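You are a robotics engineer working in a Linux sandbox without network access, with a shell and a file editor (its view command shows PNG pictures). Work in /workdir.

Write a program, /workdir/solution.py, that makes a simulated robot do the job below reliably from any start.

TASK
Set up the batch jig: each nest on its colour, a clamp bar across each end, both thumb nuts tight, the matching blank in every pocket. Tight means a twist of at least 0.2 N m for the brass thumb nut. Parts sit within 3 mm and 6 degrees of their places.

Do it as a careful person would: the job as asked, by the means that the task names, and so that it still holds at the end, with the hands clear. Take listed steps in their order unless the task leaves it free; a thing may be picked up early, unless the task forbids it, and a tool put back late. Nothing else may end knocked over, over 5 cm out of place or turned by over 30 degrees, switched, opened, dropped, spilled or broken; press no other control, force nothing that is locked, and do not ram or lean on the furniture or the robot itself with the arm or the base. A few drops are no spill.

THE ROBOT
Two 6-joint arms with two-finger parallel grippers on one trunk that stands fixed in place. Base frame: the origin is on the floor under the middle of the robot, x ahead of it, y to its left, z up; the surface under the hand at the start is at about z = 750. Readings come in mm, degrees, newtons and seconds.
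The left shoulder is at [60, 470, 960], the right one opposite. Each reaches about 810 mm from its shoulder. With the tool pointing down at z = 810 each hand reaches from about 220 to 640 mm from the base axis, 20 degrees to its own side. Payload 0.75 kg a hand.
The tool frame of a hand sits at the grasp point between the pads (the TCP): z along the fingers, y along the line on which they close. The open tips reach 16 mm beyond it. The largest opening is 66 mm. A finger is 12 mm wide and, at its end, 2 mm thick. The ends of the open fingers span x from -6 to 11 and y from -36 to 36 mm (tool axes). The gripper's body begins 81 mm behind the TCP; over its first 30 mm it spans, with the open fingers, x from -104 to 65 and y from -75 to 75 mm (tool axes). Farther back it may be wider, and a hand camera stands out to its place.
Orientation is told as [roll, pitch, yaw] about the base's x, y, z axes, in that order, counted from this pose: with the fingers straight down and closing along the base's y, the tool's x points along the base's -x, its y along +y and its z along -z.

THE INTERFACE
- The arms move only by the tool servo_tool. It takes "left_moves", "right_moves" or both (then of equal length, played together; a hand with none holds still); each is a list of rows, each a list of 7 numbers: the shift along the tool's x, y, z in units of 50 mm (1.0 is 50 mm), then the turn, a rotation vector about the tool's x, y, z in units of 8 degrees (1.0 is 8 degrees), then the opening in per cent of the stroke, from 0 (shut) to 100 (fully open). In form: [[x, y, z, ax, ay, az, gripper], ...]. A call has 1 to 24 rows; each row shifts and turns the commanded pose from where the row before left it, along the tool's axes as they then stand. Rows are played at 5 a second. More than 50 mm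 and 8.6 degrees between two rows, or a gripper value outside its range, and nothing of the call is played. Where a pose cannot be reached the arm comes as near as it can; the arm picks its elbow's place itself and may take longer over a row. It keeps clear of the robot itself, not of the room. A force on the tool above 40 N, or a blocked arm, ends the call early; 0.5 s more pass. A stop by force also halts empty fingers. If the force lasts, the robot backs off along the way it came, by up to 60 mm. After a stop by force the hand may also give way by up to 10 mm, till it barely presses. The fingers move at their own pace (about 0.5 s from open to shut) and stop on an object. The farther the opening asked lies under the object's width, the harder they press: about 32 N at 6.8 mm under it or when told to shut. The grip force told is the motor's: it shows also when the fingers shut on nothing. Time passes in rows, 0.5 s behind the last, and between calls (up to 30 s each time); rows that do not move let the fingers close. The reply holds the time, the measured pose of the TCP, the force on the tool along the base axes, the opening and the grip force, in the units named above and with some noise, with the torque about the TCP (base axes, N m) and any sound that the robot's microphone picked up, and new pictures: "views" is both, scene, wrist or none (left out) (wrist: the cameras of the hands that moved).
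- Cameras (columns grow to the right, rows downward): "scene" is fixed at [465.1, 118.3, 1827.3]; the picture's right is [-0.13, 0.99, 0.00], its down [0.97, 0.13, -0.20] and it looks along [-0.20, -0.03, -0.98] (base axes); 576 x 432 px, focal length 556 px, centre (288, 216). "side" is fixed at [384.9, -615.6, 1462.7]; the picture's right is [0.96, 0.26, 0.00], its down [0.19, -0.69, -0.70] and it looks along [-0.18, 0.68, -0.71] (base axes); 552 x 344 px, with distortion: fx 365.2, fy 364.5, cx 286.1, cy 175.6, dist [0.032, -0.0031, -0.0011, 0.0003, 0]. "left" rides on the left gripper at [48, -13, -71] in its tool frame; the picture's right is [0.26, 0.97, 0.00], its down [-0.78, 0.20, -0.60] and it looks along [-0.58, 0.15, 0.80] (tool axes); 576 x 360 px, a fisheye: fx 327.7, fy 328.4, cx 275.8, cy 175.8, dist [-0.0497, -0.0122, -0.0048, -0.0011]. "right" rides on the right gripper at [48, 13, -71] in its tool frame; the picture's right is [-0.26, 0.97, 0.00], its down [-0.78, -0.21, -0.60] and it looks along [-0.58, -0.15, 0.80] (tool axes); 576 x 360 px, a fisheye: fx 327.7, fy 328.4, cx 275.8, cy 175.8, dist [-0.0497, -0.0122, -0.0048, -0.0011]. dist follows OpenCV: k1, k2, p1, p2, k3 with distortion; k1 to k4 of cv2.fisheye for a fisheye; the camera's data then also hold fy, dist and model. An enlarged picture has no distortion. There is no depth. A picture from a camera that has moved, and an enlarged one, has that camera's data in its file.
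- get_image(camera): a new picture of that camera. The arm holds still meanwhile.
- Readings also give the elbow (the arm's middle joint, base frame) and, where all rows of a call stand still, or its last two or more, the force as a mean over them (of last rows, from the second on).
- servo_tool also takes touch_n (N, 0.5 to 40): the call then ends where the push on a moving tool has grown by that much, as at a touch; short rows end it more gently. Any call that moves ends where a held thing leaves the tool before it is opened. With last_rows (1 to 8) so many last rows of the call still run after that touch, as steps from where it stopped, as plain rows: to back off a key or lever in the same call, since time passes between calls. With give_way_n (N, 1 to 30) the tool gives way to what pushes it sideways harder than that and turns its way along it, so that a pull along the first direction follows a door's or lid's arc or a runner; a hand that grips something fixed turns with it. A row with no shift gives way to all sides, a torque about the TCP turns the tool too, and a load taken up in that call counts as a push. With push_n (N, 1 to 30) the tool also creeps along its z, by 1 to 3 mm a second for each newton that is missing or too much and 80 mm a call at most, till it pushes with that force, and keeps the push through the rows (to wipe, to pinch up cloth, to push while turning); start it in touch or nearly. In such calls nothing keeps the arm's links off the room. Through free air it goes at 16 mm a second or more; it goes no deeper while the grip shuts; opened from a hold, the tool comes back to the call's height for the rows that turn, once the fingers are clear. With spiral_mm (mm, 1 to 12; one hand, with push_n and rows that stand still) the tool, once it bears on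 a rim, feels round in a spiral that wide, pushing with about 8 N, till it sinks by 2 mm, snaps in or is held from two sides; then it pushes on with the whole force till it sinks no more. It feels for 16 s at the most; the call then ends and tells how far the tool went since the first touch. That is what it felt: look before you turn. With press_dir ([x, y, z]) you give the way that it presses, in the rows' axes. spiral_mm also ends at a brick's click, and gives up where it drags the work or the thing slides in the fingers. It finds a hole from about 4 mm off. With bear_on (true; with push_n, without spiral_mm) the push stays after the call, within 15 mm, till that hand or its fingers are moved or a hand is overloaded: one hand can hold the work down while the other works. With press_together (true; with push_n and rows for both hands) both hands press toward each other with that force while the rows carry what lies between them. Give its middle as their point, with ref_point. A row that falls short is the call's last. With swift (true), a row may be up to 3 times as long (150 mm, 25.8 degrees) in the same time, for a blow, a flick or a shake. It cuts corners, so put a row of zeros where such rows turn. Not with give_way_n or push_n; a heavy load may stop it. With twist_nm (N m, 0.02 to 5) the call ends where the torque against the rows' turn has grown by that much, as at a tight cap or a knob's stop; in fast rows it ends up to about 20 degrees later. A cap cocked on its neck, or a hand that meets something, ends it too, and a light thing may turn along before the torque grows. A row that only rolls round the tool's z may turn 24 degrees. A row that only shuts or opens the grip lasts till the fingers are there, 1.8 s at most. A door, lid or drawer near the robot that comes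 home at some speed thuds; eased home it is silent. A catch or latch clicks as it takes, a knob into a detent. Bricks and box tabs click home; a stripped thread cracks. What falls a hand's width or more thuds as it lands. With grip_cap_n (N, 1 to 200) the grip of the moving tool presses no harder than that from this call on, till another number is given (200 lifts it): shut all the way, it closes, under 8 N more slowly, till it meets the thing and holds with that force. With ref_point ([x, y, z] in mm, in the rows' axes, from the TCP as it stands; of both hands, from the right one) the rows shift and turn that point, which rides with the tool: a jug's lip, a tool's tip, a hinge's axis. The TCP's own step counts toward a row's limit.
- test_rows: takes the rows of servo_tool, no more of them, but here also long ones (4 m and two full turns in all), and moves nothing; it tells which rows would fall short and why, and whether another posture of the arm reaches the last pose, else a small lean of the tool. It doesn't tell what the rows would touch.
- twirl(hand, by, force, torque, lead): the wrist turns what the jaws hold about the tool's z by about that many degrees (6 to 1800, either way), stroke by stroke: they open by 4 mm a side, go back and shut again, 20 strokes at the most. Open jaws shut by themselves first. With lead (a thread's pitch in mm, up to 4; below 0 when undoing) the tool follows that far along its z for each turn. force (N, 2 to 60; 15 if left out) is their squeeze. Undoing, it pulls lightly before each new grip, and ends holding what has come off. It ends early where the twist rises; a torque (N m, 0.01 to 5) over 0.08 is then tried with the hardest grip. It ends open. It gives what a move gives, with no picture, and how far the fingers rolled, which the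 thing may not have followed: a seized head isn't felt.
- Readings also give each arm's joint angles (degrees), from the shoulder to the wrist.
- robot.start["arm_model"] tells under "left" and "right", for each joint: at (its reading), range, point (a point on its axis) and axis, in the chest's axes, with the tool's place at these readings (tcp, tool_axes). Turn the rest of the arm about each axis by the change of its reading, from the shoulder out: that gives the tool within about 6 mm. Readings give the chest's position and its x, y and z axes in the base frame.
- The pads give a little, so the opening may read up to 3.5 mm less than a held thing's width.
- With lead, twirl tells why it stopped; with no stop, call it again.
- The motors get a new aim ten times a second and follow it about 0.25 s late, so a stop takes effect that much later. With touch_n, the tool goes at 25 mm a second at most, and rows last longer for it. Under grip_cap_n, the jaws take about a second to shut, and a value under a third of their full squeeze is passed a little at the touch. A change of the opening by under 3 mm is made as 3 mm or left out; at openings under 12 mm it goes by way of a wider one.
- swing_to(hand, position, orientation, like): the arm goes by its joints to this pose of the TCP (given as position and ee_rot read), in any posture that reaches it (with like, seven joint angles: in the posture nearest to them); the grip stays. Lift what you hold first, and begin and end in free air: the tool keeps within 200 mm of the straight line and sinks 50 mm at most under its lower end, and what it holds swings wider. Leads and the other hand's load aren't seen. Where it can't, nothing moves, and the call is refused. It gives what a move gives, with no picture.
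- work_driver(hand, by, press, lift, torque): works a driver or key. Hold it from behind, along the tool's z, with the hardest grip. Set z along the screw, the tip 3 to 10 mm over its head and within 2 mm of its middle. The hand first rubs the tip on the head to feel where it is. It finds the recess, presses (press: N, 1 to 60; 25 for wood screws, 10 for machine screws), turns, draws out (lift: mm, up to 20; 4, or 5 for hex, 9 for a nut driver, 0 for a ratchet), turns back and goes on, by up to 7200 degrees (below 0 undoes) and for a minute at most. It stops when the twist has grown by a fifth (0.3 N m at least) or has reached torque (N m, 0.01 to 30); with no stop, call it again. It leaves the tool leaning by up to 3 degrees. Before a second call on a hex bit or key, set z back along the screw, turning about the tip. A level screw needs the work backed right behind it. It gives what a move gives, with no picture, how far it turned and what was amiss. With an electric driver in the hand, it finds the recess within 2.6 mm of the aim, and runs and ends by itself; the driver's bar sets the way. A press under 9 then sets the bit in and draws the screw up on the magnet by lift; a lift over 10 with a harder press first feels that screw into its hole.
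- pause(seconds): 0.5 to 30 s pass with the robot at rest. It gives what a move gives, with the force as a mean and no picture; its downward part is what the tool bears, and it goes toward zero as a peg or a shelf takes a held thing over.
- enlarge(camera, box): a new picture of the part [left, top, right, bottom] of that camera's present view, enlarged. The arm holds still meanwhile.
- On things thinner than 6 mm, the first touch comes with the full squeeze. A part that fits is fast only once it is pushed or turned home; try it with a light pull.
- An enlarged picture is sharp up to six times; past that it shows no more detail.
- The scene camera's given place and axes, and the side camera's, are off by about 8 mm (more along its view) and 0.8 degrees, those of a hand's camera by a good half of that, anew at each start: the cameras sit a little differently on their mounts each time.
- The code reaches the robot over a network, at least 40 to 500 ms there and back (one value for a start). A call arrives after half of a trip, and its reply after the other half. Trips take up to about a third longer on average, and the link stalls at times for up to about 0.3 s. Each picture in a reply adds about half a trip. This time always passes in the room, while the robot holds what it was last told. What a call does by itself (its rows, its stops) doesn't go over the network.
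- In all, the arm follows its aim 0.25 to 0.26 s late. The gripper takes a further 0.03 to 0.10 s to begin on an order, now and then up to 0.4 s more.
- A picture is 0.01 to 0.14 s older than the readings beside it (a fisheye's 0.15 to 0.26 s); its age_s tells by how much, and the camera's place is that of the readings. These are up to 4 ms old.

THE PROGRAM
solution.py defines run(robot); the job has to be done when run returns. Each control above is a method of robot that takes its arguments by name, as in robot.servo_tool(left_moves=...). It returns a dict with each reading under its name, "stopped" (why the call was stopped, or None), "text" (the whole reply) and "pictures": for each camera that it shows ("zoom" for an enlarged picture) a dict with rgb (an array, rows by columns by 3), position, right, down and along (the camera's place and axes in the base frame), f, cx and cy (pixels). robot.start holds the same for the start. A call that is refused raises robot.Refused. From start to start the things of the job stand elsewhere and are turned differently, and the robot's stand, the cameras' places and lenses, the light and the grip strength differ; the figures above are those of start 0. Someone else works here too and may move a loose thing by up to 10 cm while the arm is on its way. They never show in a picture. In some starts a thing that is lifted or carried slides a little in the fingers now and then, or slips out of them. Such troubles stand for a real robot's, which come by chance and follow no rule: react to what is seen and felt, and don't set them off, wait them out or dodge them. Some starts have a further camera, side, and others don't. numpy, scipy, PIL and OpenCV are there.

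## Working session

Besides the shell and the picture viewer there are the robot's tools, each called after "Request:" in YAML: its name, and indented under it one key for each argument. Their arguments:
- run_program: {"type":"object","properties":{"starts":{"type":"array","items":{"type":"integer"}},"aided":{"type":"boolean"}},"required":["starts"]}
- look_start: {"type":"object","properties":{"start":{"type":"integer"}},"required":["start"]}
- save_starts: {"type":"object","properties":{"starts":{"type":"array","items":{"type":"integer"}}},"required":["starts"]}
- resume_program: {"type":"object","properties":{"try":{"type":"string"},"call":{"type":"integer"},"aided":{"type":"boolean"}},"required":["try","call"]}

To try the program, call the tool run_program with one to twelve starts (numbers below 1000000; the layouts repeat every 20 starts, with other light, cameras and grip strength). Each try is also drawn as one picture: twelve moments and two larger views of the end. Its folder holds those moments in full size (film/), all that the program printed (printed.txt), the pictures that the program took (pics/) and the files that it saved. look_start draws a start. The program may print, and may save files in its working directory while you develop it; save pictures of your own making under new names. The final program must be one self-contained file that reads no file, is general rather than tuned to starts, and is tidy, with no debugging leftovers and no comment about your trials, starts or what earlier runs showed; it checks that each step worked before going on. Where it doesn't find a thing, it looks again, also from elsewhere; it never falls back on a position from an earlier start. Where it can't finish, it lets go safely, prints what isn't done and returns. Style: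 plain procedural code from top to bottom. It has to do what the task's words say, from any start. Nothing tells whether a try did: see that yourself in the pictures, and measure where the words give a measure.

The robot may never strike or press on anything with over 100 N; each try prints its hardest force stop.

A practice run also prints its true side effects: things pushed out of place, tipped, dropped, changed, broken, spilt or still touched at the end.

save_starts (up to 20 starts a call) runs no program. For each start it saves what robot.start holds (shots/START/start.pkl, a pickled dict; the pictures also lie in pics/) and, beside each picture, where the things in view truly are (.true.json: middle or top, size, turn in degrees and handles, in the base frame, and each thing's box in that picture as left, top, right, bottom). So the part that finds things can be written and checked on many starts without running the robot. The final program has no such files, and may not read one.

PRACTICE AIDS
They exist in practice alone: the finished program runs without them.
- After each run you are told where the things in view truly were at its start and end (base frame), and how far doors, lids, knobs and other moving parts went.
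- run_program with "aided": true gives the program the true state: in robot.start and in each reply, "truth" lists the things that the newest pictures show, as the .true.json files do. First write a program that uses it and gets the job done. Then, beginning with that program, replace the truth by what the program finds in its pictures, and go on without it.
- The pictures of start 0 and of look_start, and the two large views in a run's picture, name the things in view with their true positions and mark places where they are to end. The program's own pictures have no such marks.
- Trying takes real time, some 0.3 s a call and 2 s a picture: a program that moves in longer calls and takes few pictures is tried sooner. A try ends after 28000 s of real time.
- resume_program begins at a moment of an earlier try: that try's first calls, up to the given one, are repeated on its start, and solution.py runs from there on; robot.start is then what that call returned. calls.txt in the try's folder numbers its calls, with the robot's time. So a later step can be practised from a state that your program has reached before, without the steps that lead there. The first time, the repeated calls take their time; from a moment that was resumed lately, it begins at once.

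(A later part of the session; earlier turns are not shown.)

View /workdir/view/scenes0.png

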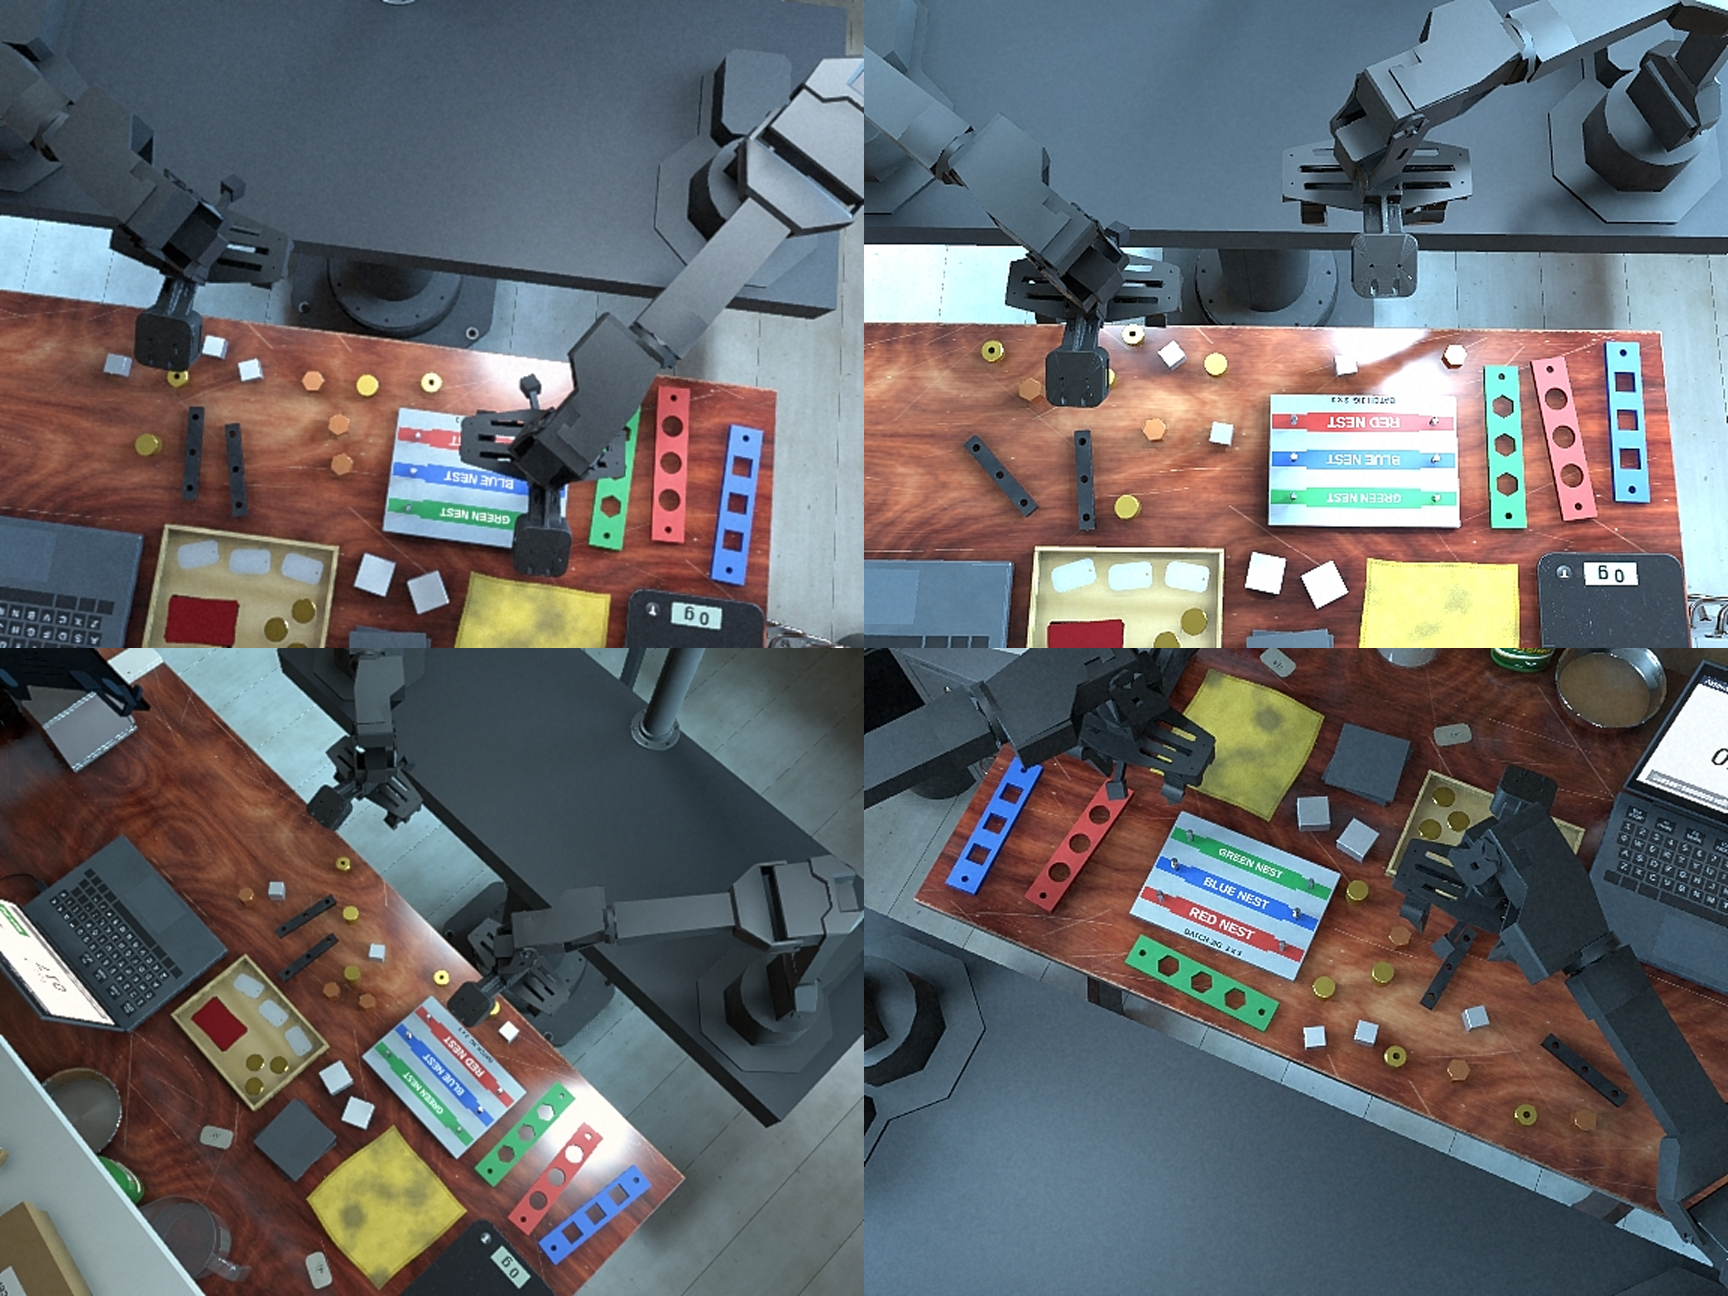

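View /workdir/view/scenes4.png

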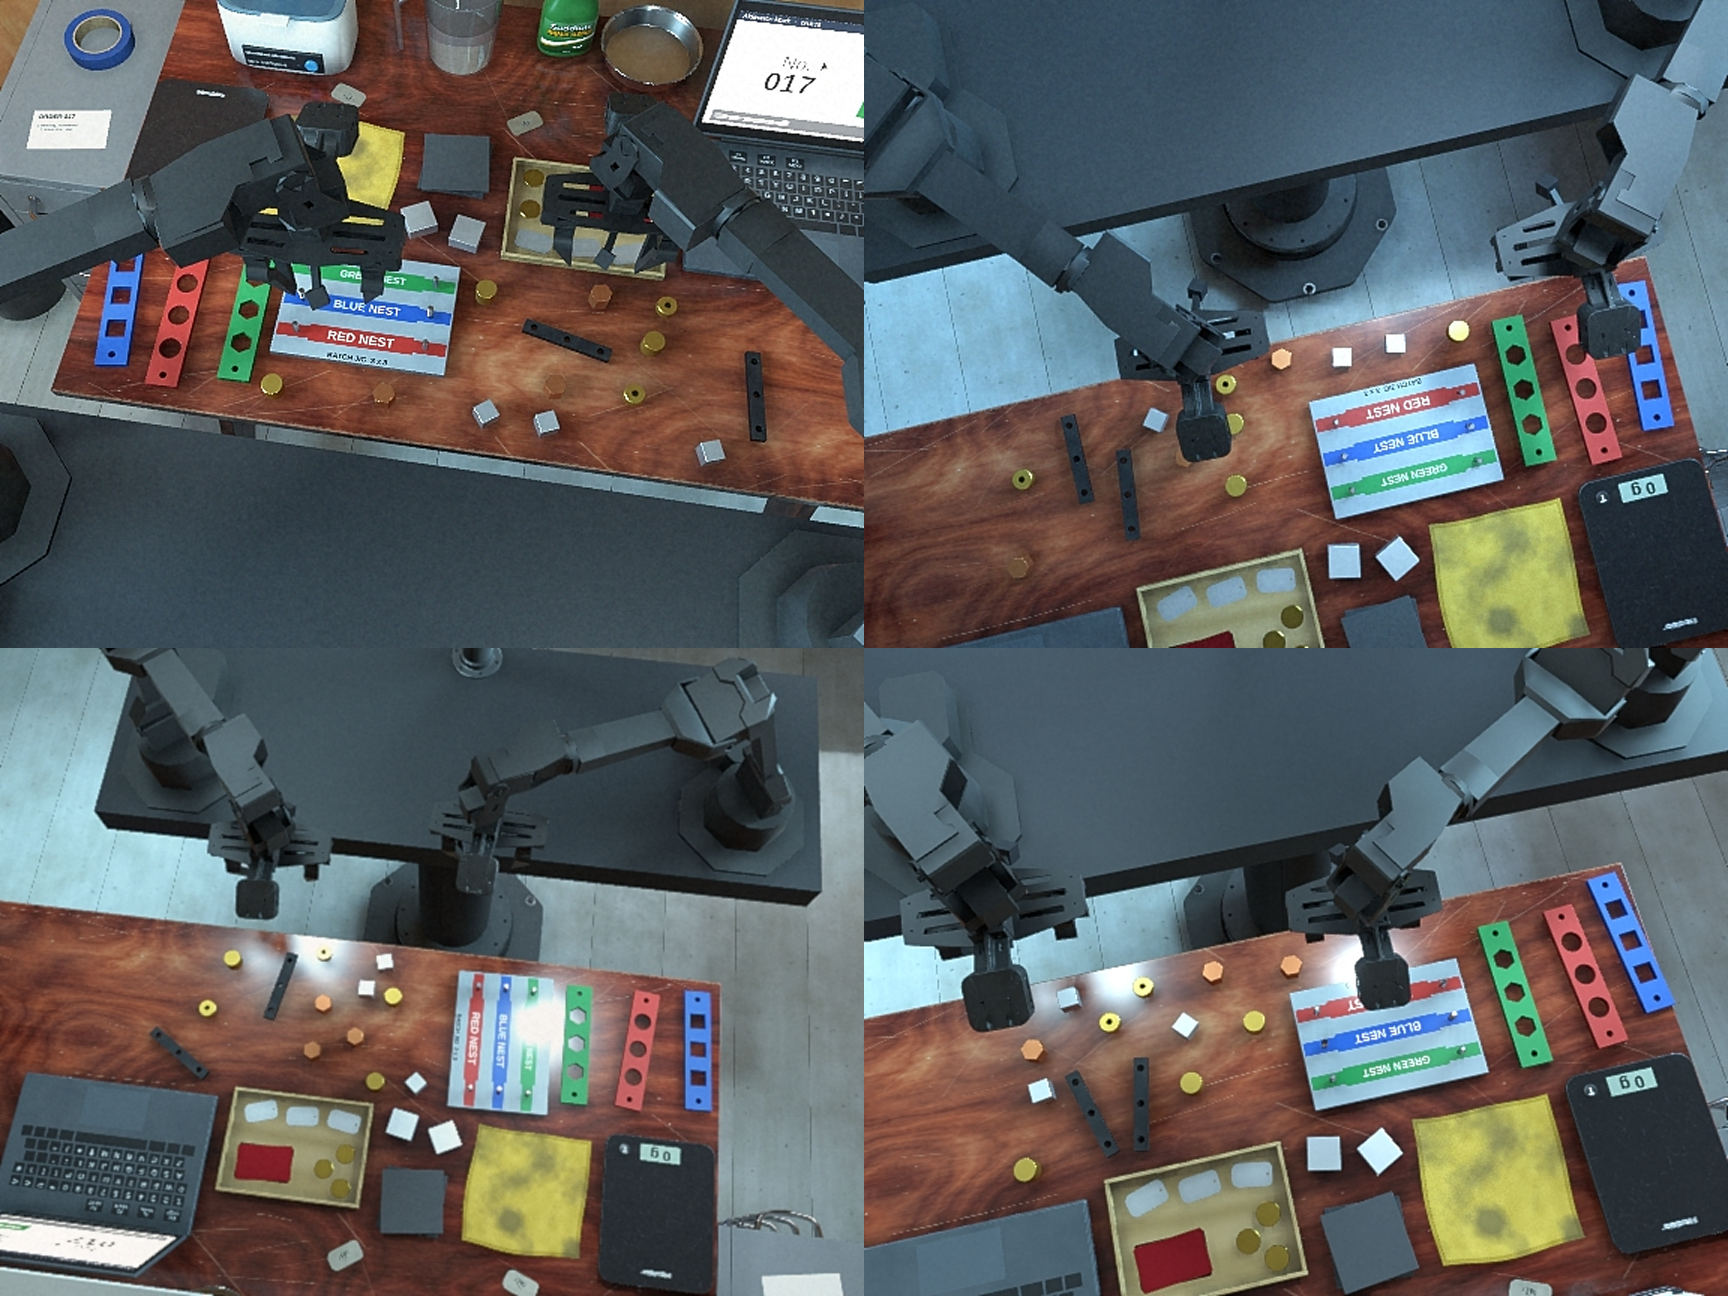

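View /workdir/view/scenes8.png

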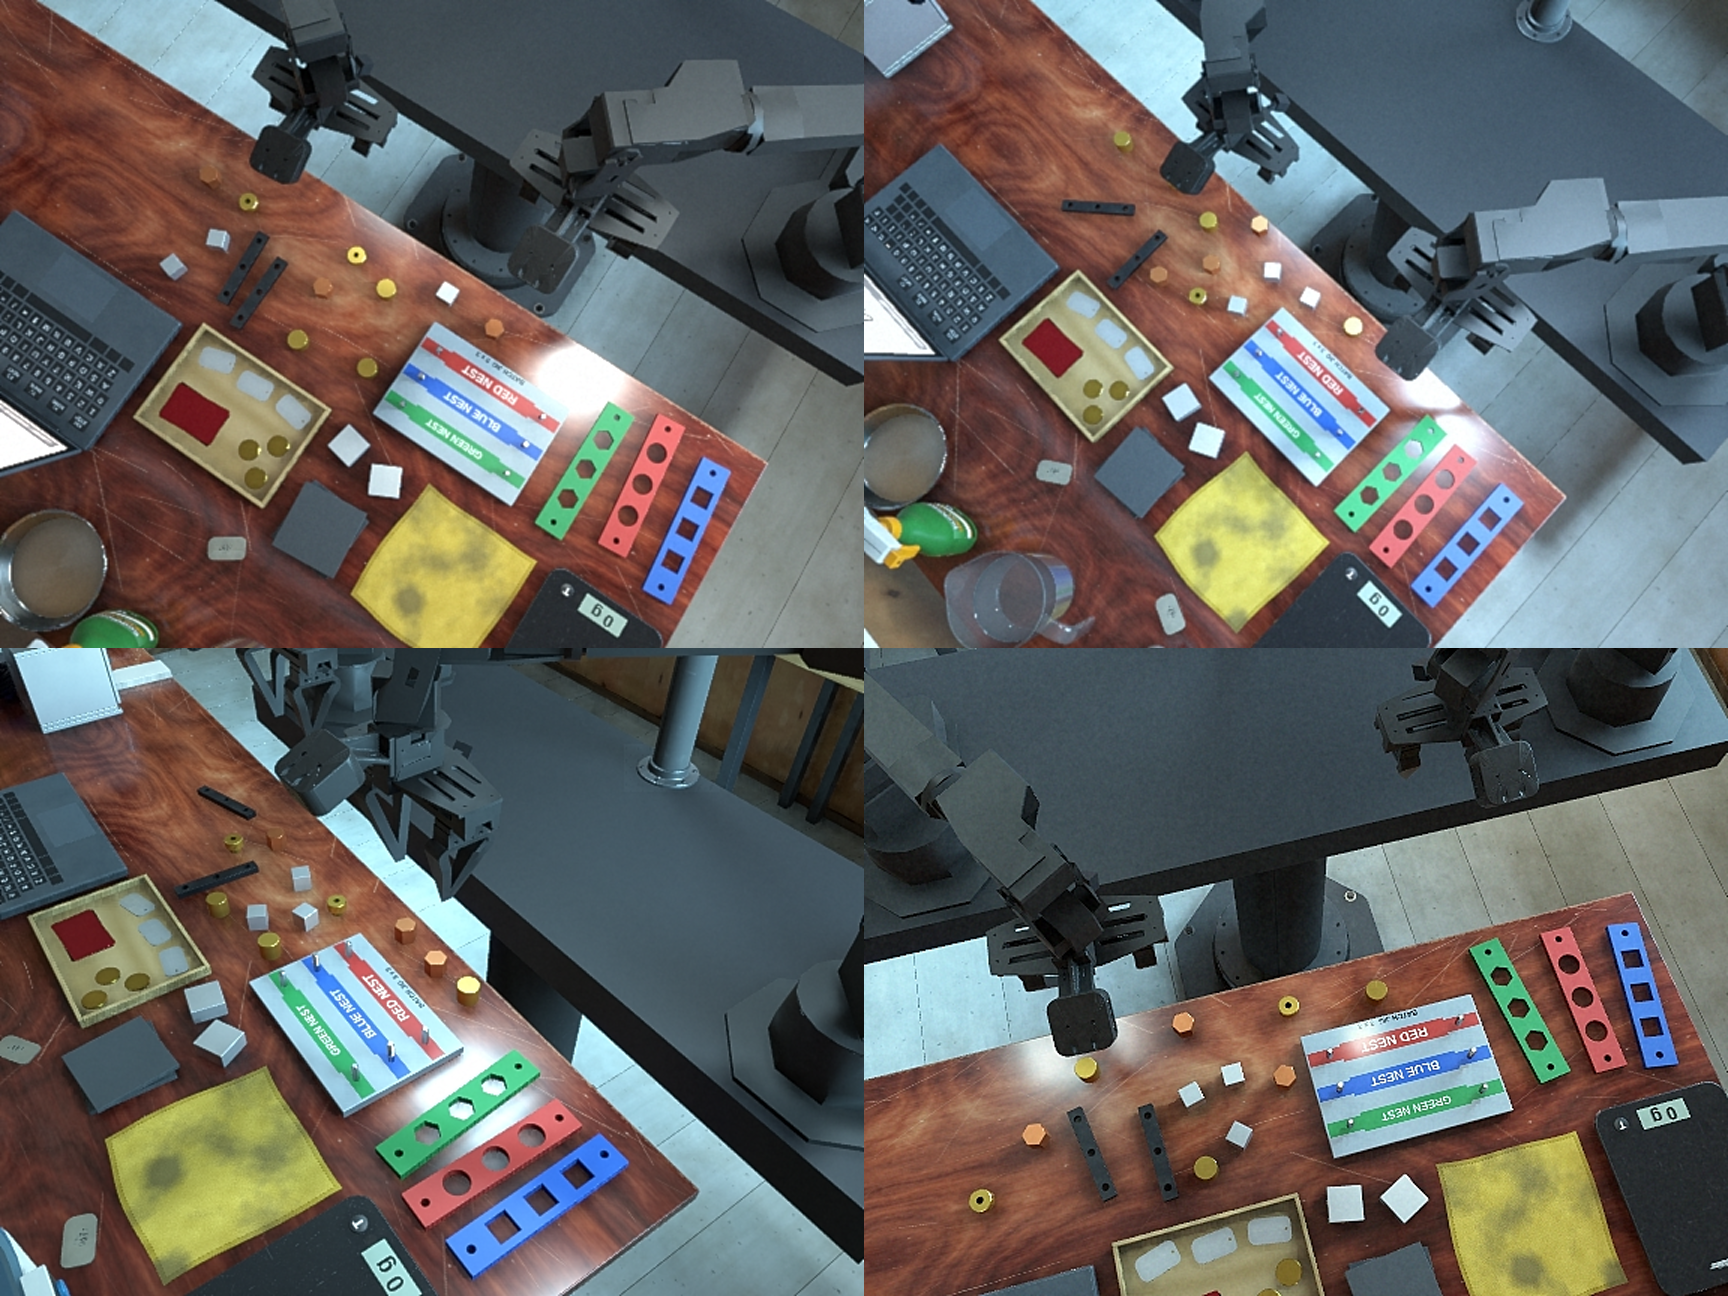

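```bash
cd /workdir; cat > tools/layouts.py <<'E'
import json,glob,pickle,numpy as np
for i in range(20):
    T={}
    for f in glob.glob(f'shots/{i}/pics/*.true.json'):
        for t in json.load(open(f))['things']:
            T[(t['name'],tuple(t['centre']))]=t
    s=pickle.load(open(f'shots/{i}/start.pkl','rb'))
    print('==',i,len(T),list(s['pictures']), 'scene',s['pictures']['scene']['position'],s['pictures']['scene']['f'],s['pictures']['scene']['rgb'].shape, s['pictures']['scene'].get('model'), 'L',s['left_position'],'R',s['right_position'], s['chest position'])
    by={}
    for (n,c),t in T.items(): by.setdefault(n,[]).append(t)
    print('  '+'; '.join(n.split()[-1][:3]+('' if 'nest' not in n else n[0])+' '+' '.join('(%d,%d,%d|%d)'%(*t['centre'],t['yaw']) if 'jig' in n else '(%d,%d|%d)'%(*t['centre'][:2],t['yaw']) for t in v) for n,v in sorted(by.items())))
    print('  ',{tuple(v[0]['size']) for v in by.values()} if i<3 else '')
E
python3 tools/layouts.py
```

```text
== 0 16 ['scene', 'right', 'left', 'side'] scene [ 465.1  118.3 1827.3] 556.1 (432, 576, 3) None L [404.5, 221.4, 983.2] R [275.1, -88.9, 1063.1] [0.1, -0.0, 960.0]
  cub (340,-122|-159) (355,-295|-92) (315,-173|86); nesb (427,521|-4); sea (340,32|48) (305,-242|-84) (451,-235|89); nut (325,114|-112); bar (467,-120|15) (453,-179|6); hex (394,3|-178) (343,-38|-83) (444,14|176); nesg (404,363|-3); pla (440,190,771|-90); nesr (387,433|2)
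   {(26.0, 26.0, 21.0), (27.0, 27.0, 24.0), (24.0, 24.0, 24.0), (118.0, 18.0, 10.0), (29.0, 25.0, 24.0), (196.0, 41.0, 10.0), (226.0, 156.0, 42.0)}
== 1 16 ['scene', 'right', 'left', 'side'] scene [ 553.2   54.  1828.8] 590.7 (432, 576, 3) None L [260.9, 125.6, 1087.8] R [328.7, -128.6, 996.2] [-0.1, -0.1, 959.9]
  cub (325,119|9) (315,-95|129) (411,-31|81); nesb (388,463|-1); sea (327,-40|34) (499,-139|53) (345,-177|103); nut (289,-144|-163); bar (466,-194|7) (463,-295|44); hex (312,254|-27) (408,-111|160) (361,-264|65); nesg (420,312|0); pla (440,140,771|-90); nesr (409,384|8)
   {(26.0, 26.0, 21.0), (27.0, 27.0, 24.0), (24.0, 24.0, 24.0), (118.0, 18.0, 10.0), (29.0, 25.0, 24.0), (196.0, 41.0, 10.0), (226.0, 156.0, 42.0)}
== 2 16 ['scene', 'right', 'left', 'side'] scene [ 718.4  411.1 2110. ] 564.0 (432, 576, 3) None L [366.2, 201.5, 986.4] R [325.8, -134.9, 1010.9] [-0.1, -0.0, 960.0]
  cub (429,-42|129) (480,-251|135) (363,211|-178); nesb (468,509|-6); sea (356,162|-42) (415,-126|-73) (485,-41|176); nut (380,67|-103); bar (519,-119|-2) (472,-182|-8); hex (531,-43|94) (500,14|37) (526,-277|96); nesg (458,349|2); pla (490,190,771|-90); nesr (472,430|7)
   {(26.0, 26.0, 21.0), (27.0, 27.0, 24.0), (24.0, 24.0, 24.0), (118.0, 18.0, 10.0), (29.0, 25.0, 24.0), (196.0, 41.0, 10.0), (226.0, 156.0, 42.0)}
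== 3 16 ['scene', 'right', 'left', 'side'] scene [  22.4  -18.4 1833.7] 593.5 (432, 576, 3) None L [364.8, 268.8, 1045.3] R [344.3, -75.1, 1033.7] [0.1, -0.1, 960.1]
  cub (255,25|-152) (285,-30|8) (356,-148|127); nesb (356,519|1); sea (452,48|-84) (317,39|-61) (364,-21|85); nut (272,-74|172); bar (407,-95|-9) (350,-293|-108); hex (289,-309|9) (285,-149|-129) (416,-24|-177); nesg (266,182|-94); pla (390,190,771|-90); nesr (375,406|-7)
   
== 4 16 ['scene', 'right', 'left', 'side'] scene [ -61.8  -47.1 1782.9] 573.0 (432, 576, 3) None L [274.1, 93.9, 1074.2] R [377.9, -176.9, 1001.3] [-0.0, -0.0, 959.9]
  cub (267,-157|114) (260,-359|-161) (269,-82|37); nesb (362,415|9); sea (266,188|-175) (436,-61|-156) (395,-283|0); nut (321,-262|-126); bar (386,-174|-103) (346,-417|-177); hex (317,-163|-21) (274,48|-92) (452,-211|100); nesg (367,243|1); pla (390,90,771|-90); nesr (345,332|1)
   
== 5 16 ['scene', 'right', 'left', 'side'] scene [ 476.2  -86.2 1889.2] 563.4 (432, 576, 3) None L [369.3, 196.5, 1029.0] R [379.4, -173.2, 960.3] [0.1, 0.0, 959.9]
  cub (415,-17|-13) (439,-274|-36) (413,57|-11); nesb (502,377|176); sea (546,-190|145) (415,142|-108) (467,-175|37); nut (414,-174|-156); bar (526,-332|-5) (465,-388|-179); hex (583,-486|24) (399,-95|166) (494,-246|-3); nesg (511,209|-1); pla (540,40,771|-90); nesr (528,290|1)
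   
== 6 16 ['scene', 'right', 'left', 'side'] scene [ 843.1   45.  2165.7] 593.5 (432, 576, 3) None L [283.0, 60.4, 1041.8] R [357.6, -216.8, 1067.9] [0.2, 0.0, 959.9]
  cub (410,-113|-178) (361,-89|17) (556,-12|-40); nesb (444,431|2); sea (418,-68|-79) (385,-340|84) (561,-76|-124); nut (356,-192|-21); bar (418,-255|-10) (550,-397|-122); hex (443,-178|-109) (492,-118|67) (523,-183|-118); nesg (457,237|1); pla (469,116,771|2); nesr (455,335|-7)
   
== 7 16 ['scene', 'right', 'left', 'side'] scene [ 631.1 -135.5 1823.4] 556.0 (432, 576, 3) None L [351.8, -4.6, 957.6] R [330.3, -323.0, 1060.9] [-0.0, -0.1, 960.0]
  cub (421,-405|-172) (309,-355|6) (377,-213|43); nesb (387,390|5); sea (391,-125|21) (513,-435|-25) (452,-219|-88); nut (314,-258|-172); bar (461,-286|-9) (460,-349|18); hex (314,-164|-22) (327,-63|-151) (367,-408|76); nesg (423,217|1); pla (440,40,771|-90); nesr (419,315|4)
   
== 8 16 ['scene', 'right', 'left', 'side'] scene [ 602.6  206.9 1813.9] 499.9 (432, 576, 3) None L [307.0, 176.9, 1087.0] R [334.0, -111.0, 1008.8] [0.2, -0.1, 959.8]
  cub (485,-252|113) (369,70|1) (552,-281|164); nesb (463,516|5); sea (521,36|147) (412,-6|-131) (541,-68|159); nut (394,-70|-2); bar (515,-158|1) (498,-199|5); hex (460,-83|-6) (376,152|47) (413,-321|-143); nesg (470,362|0); pla (490,190,771|-90); nesr (445,436|5)
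   
== 9 16 ['scene', 'right', 'left', 'side'] scene [ 607.4  268.3 1793.2] 469.5 (432, 576, 3) None L [348.4, 231.8, 1059.8] R [341.0, -88.8, 981.4] [-0.0, 0.1, 959.9]
  cub (383,-24|39) (373,48|-163) (460,-23|-59); nesb (473,460|1); sea (396,-156|-164) (360,127|-50) (396,-362|155); nut (492,-77|-45); bar (516,-194|3) (502,-307|-50); hex (512,-145|100) (343,-93|-139) (441,-101|-10); nesg (476,316|-1); pla (490,140,771|-90); nesr (477,380|3)
   
== 10 16 ['scene', 'right', 'left', 'side'] scene [ 658.1  624.4 1442.9] 511.3 (432, 576, 3) None L [366.4, 200.6, 1031.9] R [337.9, -98.3, 1041.2] [0.0, 0.0, 960.0]
  cub (354,-91|-163) (407,-126|-118) (321,-166|-111); nesb (362,393|1); sea (258,137|-145) (418,-67|53) (439,-179|-86); nut (309,-88|-85); bar (416,-239|-3) (325,-412|-73); hex (308,-269|-85) (264,78|90) (261,6|-139); nesg (362,266|6); pla (390,90,771|-90); nesr (370,333|0)
   
== 11 16 ['scene', 'right', 'left', 'side'] scene [ 722.3 -156.9 1798.9] 572.2 (432, 576, 3) None L [268.9, 106.2, 1074.2] R [380.8, -264.6, 1025.4] [-0.1, -0.1, 959.9]
  cub (451,-220|-165) (439,-166|-179) (513,-175|-41); nesb (465,367|-8); sea (541,-222|-95) (379,36|173) (386,-337|-70); nut (370,-77|70); bar (505,-274|4) (486,-351|12); hex (458,-105|4) (359,-210|-26) (451,-410|-40); nesg (445,207|-172); pla (490,40,771|-90); nesr (452,291|0)
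   
== 12 16 ['scene', 'right', 'left', 'side'] scene [  15.1   63.2 1823.3] 593.5 (432, 576, 3) None L [368.5, 196.5, 998.3] R [331.4, -120.6, 1012.4] [0.1, 0.1, 959.9]
  cub (391,-22|-9) (345,-36|109) (224,-50|-29); nesb (320,447|4); sea (206,-155|-154) (392,-138|-176) (227,-257|129); nut (293,-127|175); bar (358,-184|3) (355,-249|150); hex (299,-76|-84) (292,-7|-66) (378,-87|149); nesg (320,312|0); pla (313,148,771|-88); nesr (320,375|-2)
   
== 13 16 ['scene', 'right', 'left', 'side'] scene [ 513.5 -306.9 1779.1] 421.0 (432, 576, 3) None L [331.3, 124.0, 1025.0] R [260.3, -125.5, 1085.4] [0.0, -0.1, 959.9]
  cub (324,-222|94) (495,-112|-103) (507,-352|45); nesb (426,408|-8); sea (318,192|24) (329,-121|106) (310,20|130); nut (482,-189|84); bar (457,-242|3) (378,-387|-82); hex (389,-104|-128) (321,-35|-159) (388,-165|125); nesg (442,251|2); pla (440,90,771|-90); nesr (405,323|0)
   
== 14 16 ['scene', 'right', 'left', 'side'] scene [ 115.2  152.8 1860.4] 570.9 (432, 576, 3) None L [363.2, 207.1, 1045.1] R [394.0, -134.2, 960.2] [0.0, -0.1, 960.0]
  cub (386,-262|-56) (213,104|-40) (235,34|-155); nesb (322,523|-2); sea (228,231|-12) (254,-27|107) (306,40|171); nut (332,-229|87); bar (327,-91|106) (222,-247|-76); hex (382,-160|-1) (225,-83|17) (391,-10|33); nesg (301,363|0); pla (340,190,771|-90); nesr (311,439|-2)
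   
== 15 16 ['scene', 'right', 'left', 'side'] scene [ 630.3   30.2 1805.9] 529.1 (432, 576, 3) None L [427.4, 297.1, 996.7] R [347.2, -56.9, 1024.7] [-0.1, 0.0, 960.1]
  cub (365,106|31) (371,-53|62) (399,-170|74); nesb (460,510|-2); sea (436,-51|-84) (485,-26|119) (542,-19|47); nut (373,184|112); bar (509,-119|1) (513,-176|0); hex (430,-235|25) (381,16|18) (513,-293|-69); nesg (499,342|1); pla (490,190,771|-90); nesr (469,444|2)
   
== 16 16 ['scene', 'right', 'left', 'side'] scene [ 669.6  -32.4 1815.4] 567.4 (432, 576, 3) None L [300.0, 189.0, 1089.4] R [340.6, -88.0, 996.3] [-0.0, -0.0, 959.9]
  cub (312,-54|134) (309,206|-32) (369,-213|135); nesb (427,513|-3); sea (389,-10|-2) (372,-75|-53) (323,139|24); nut (294,-143|178); bar (473,-97|-110) (510,-288|-102); hex (508,1|-165) (294,-1|136) (444,27|110); nesg (438,343|2); pla (440,190,771|-90); nesr (414,429|7)
   
== 17 16 ['scene', 'right', 'left', 'side'] scene [  30.    40.5 1798.7] 593.5 (432, 576, 3) None L [340.7, 92.3, 986.0] R [391.7, -363.9, 1024.2] [-0.0, 0.1, 959.9]
  cub (291,-78|-28) (300,-359|-4) (452,-124|-35); nesb (380,366|1); sea (361,-95|108) (419,-183|104) (352,-219|81); nut (260,-274|-144); bar (414,-270|8) (310,-419|-14); hex (281,-216|117) (291,-152|96) (313,-298|104); nesg (365,167|-2); pla (363,38,771|-3); nesr (354,273|0)
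   
== 18 16 ['scene', 'right', 'left', 'side'] scene [ 3.266e+02 -4.000e-01  1.842e+03] 505.9 (432, 576, 3) None L [276.7, 85.9, 1068.4] R [398.6, -215.7, 1011.9] [-0.1, -0.0, 959.9]
  cub (358,-347|104) (313,3|-139) (311,217|56); nesb (428,451|2); sea (373,-25|96) (300,-207|-108) (504,-54|169); nut (315,65|82); bar (466,-199|0) (361,-145|-10); hex (356,-83|-172) (334,-295|-167) (482,-127|-100); nesg (390,308|-1); pla (440,140,771|-90); nesr (421,378|-6)
   
== 19 16 ['scene', 'right', 'left', 'side'] scene [ 644.8 -103.7 1829.6] 554.8 (432, 576, 3) None L [334.6, 113.7, 1018.4] R [312.2, -165.5, 1049.5] [0.0, -0.0, 960.0]
  cub (347,72|130) (427,-199|-32) (364,-218|3); nesb (458,321|6); sea (362,-44|-93) (403,-365|-108) (499,-528|42); nut (375,-148|-62); bar (510,-347|-5) (512,-390|-4); hex (367,-438|172) (449,-272|-14) (541,-196|100); nesg (462,163|-1); pla (490,-10,771|-90); nesr (442,235|4)
   
```

View /workdir/view/scenes12.png

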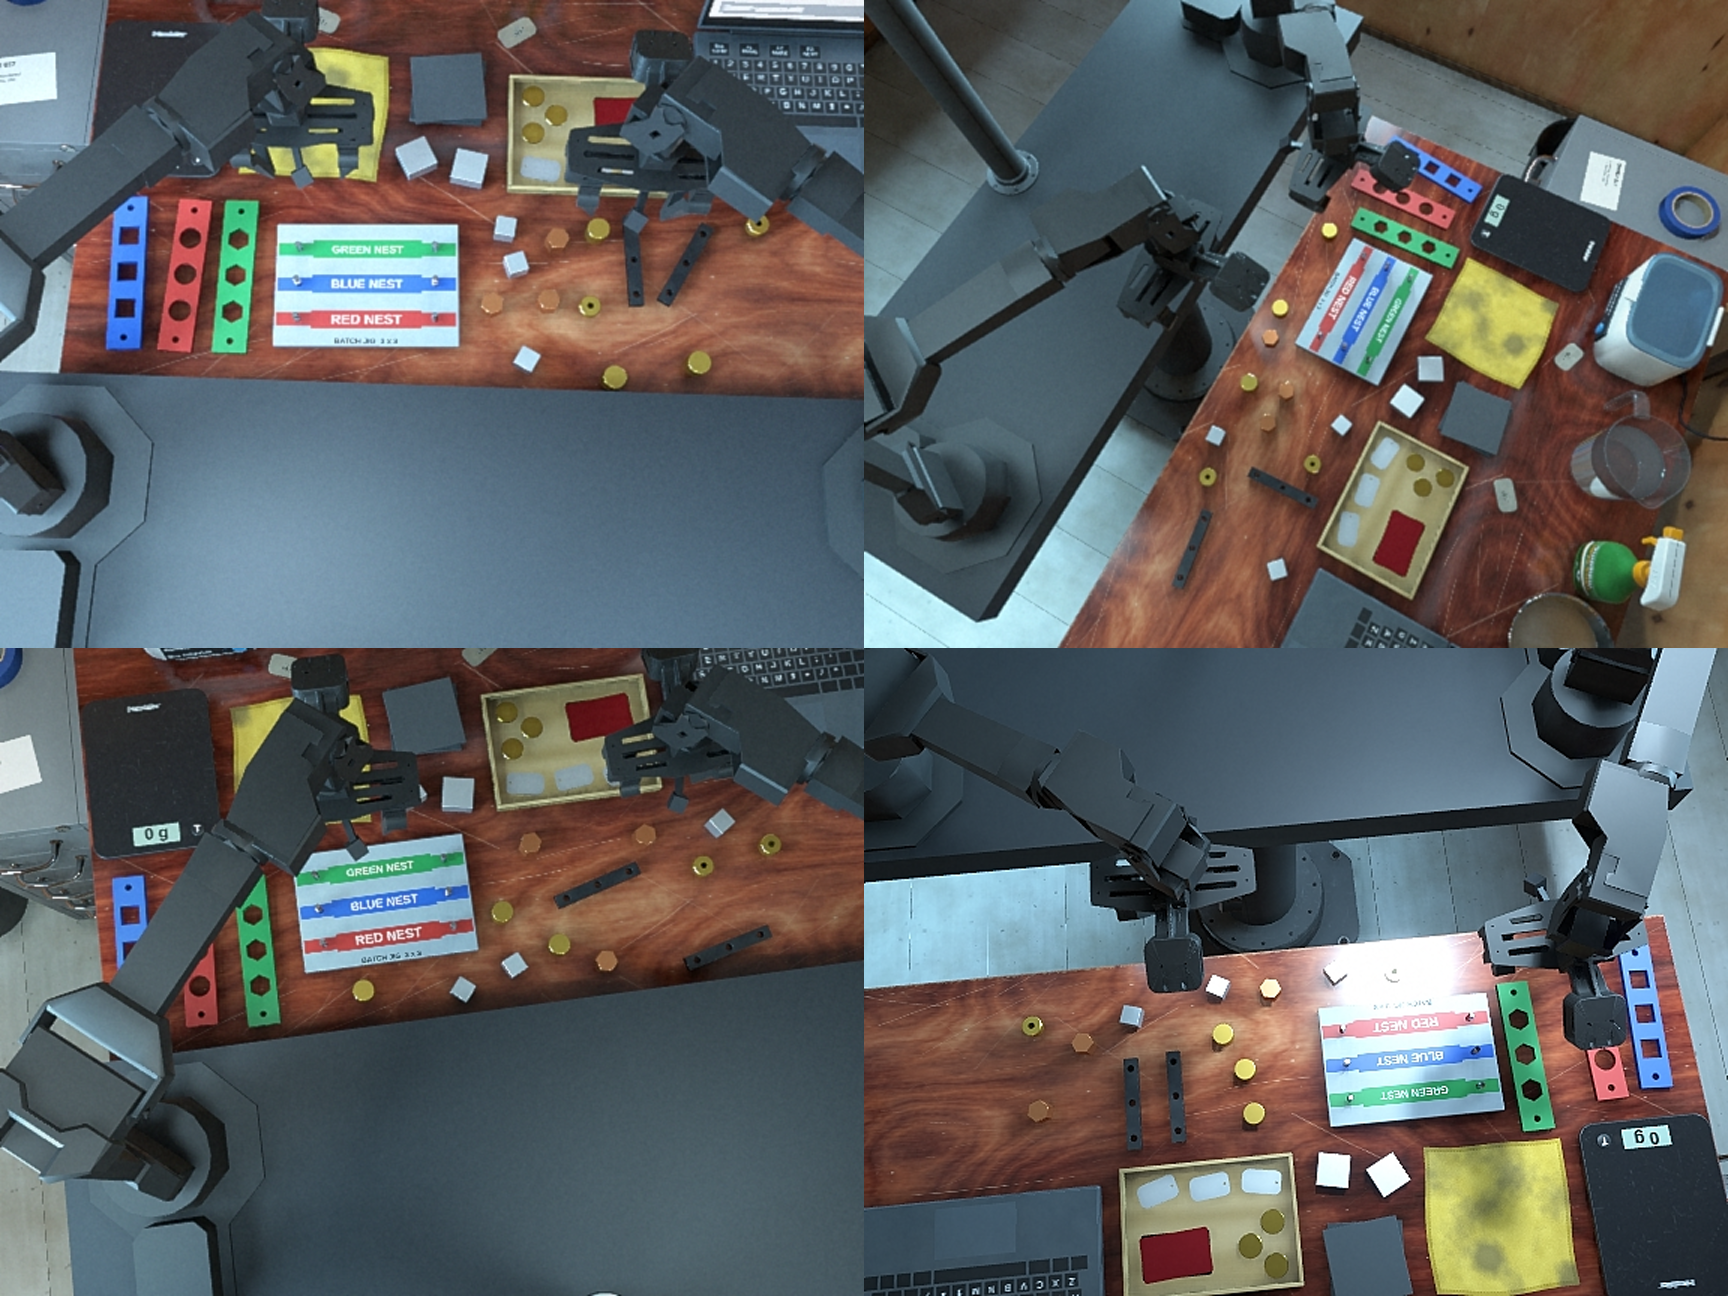

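View /workdir/view/scenes16.png

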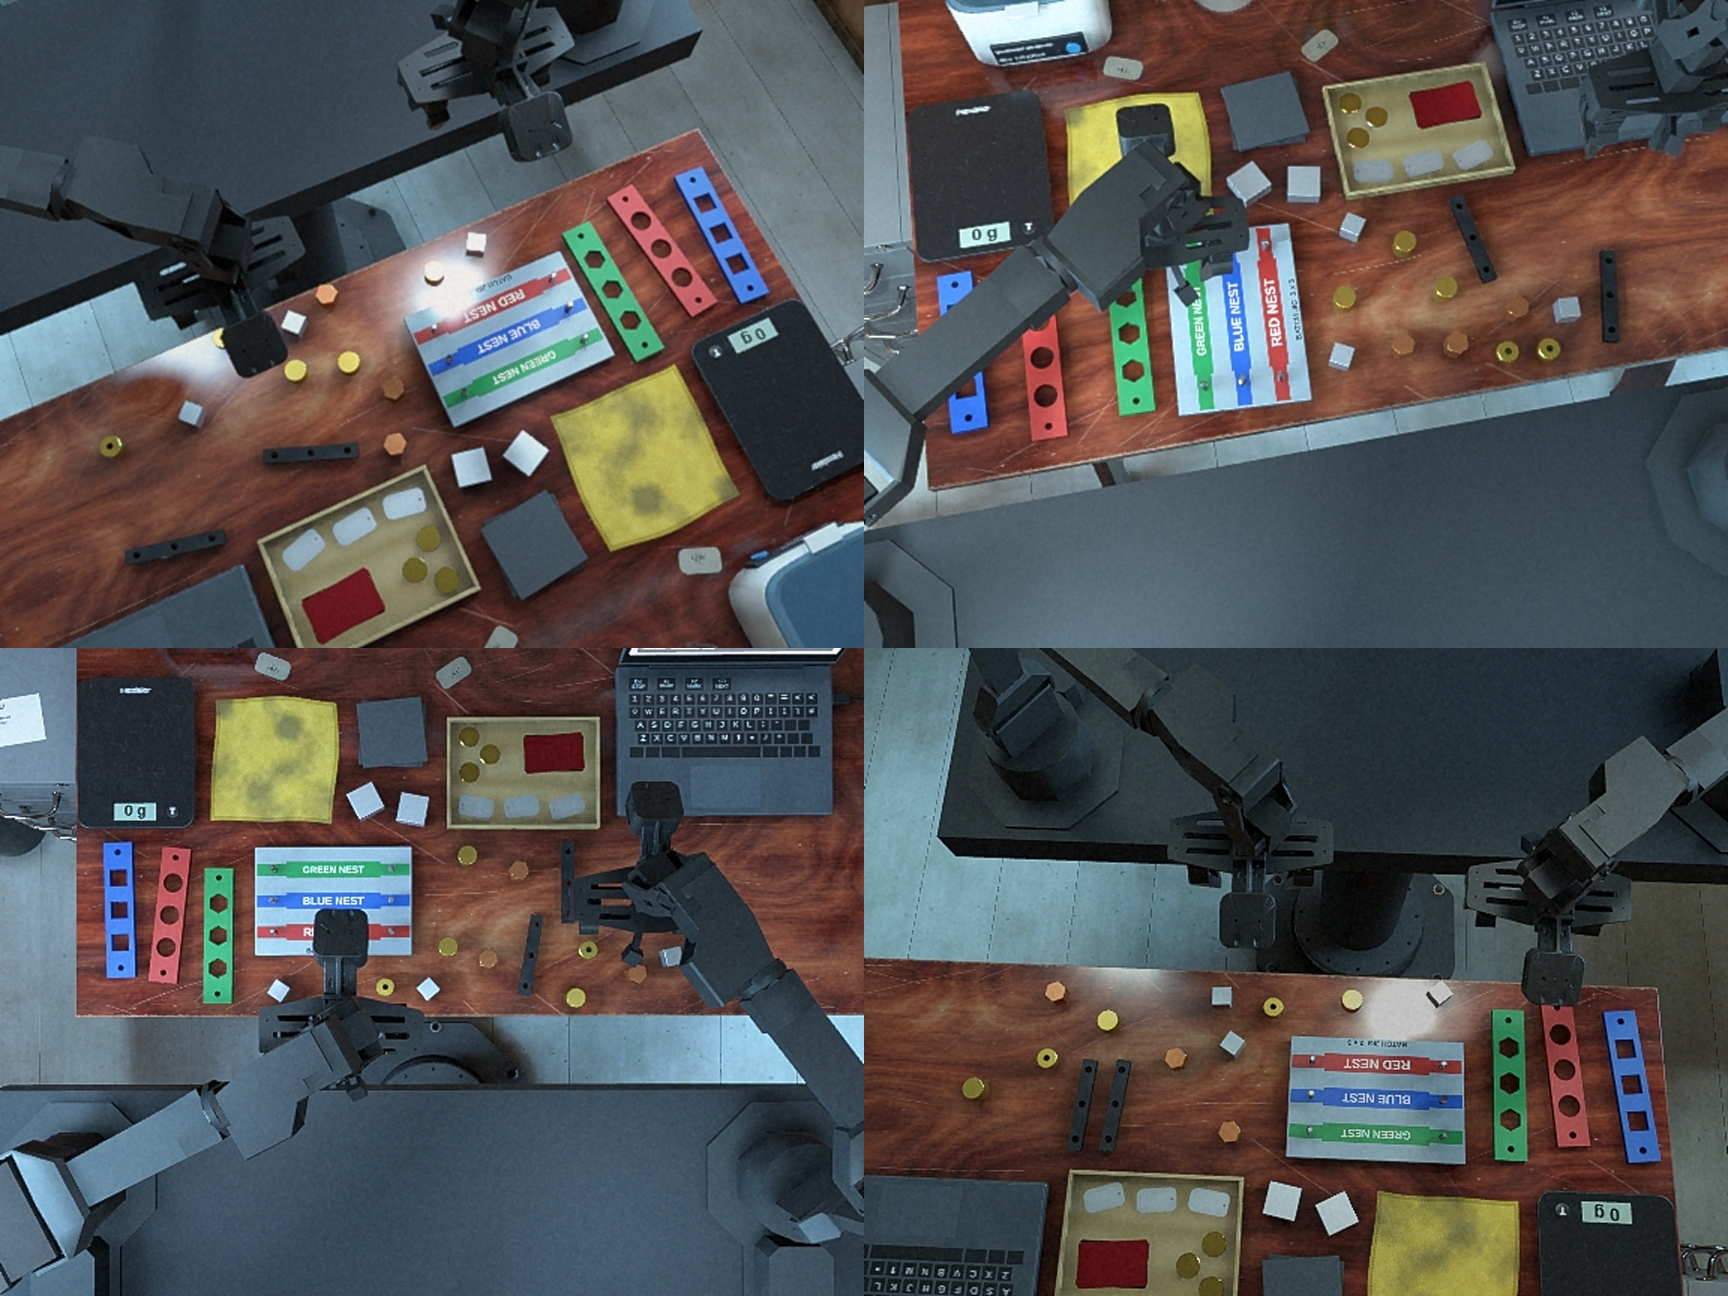

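```bash
cd /workdir; cat > solution.py <<'E'
import numpy as np, time, pickle, cv2
from scipy.spatial.transform import Rotation as Rot
R0=np.diag([-1.,1,-1])
def pose(r,h):
    return np.array(r[h+'_position'],float), Rot.from_euler('xyz',r[h+'_ee_rot'],degrees=True).as_matrix()@R0
def rows_to(p,R,p1,R1,g,step=40,ang=8):
    rv=Rot.from_matrix(R.T@R1).as_rotvec()
    n=int(max(1,np.ceil(np.linalg.norm(p1-p)/step),np.ceil(np.degrees(np.linalg.norm(rv))/ang)))
    out=[]
    for i in range(n):
        d=R.T@(p1-p)/n
        out.append([*(d/50),*(np.degrees(rv)/n/8),g]); R=R@Rot.from_rotvec(rv/n).as_matrix()
    return [[float(x) for x in r] for r in out]
def down(yaw): return Rot.from_euler('z',yaw,degrees=True).as_matrix()@R0
def run(robot):
    print([m for m in dir(robot) if not m.startswith('__')])
    r=robot.start
    print(r.get('truth'))
    log=[]
    def go(h,p1,R1,g=100,**k):
        nonlocal r
        p,R=pose(r,h)
        t=time.time()
        r=robot.servo_tool(**{h+'_moves':rows_to(p,R,np.array(p1,float),R1,g)},**k)
        print('go',h,p1,'%.2f'%(time.time()-t)); print(r['text']); log.append(r)
    def zoom(c,b):
        t=time.time()
        z=robot.enlarge(camera=c,box=b); print('zoom',c,b,'%.2f'%(time.time()-t),z['text'],{k:{a:(b.shape if a=='rgb' else b) for a,b in v.items()} for k,v in z['pictures'].items()}); log.append(z)
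    go('left',[250,560,1050],down(0),views='none')
    go('right',[250,-450,1050],down(0),views='scene')
    print(r.get('truth'))
    zoom('scene',[250,265,390,370])
    zoom('scene',[380,250,530,395])
    zoom('scene',[60,215,200,355])
    zoom('scene',[190,230,310,325])
    go('left',[420,190,900],down(0),views='wrist')
    go('left',[420,190,900],down(0),views='wrist')
    zoom('left',[100,0,450,250])
    go('left',[440,272,830],down(0),views='wrist')
    zoom('left',[180,100,380,260])
    go('left',[325,114,830],down(0),views='wrist')
    zoom('left',[200,100,350,220])
    go('left',[400,400,860],down(0),views='wrist')
    zoom('left',[100,0,450,250])
    go('right',[450,-150,850],down(0),views='wrist')
    zoom('right',[130,0,450,250])
    pickle.dump(log,open('log0.pkl','wb'))
E
```

```text
(no output)
```

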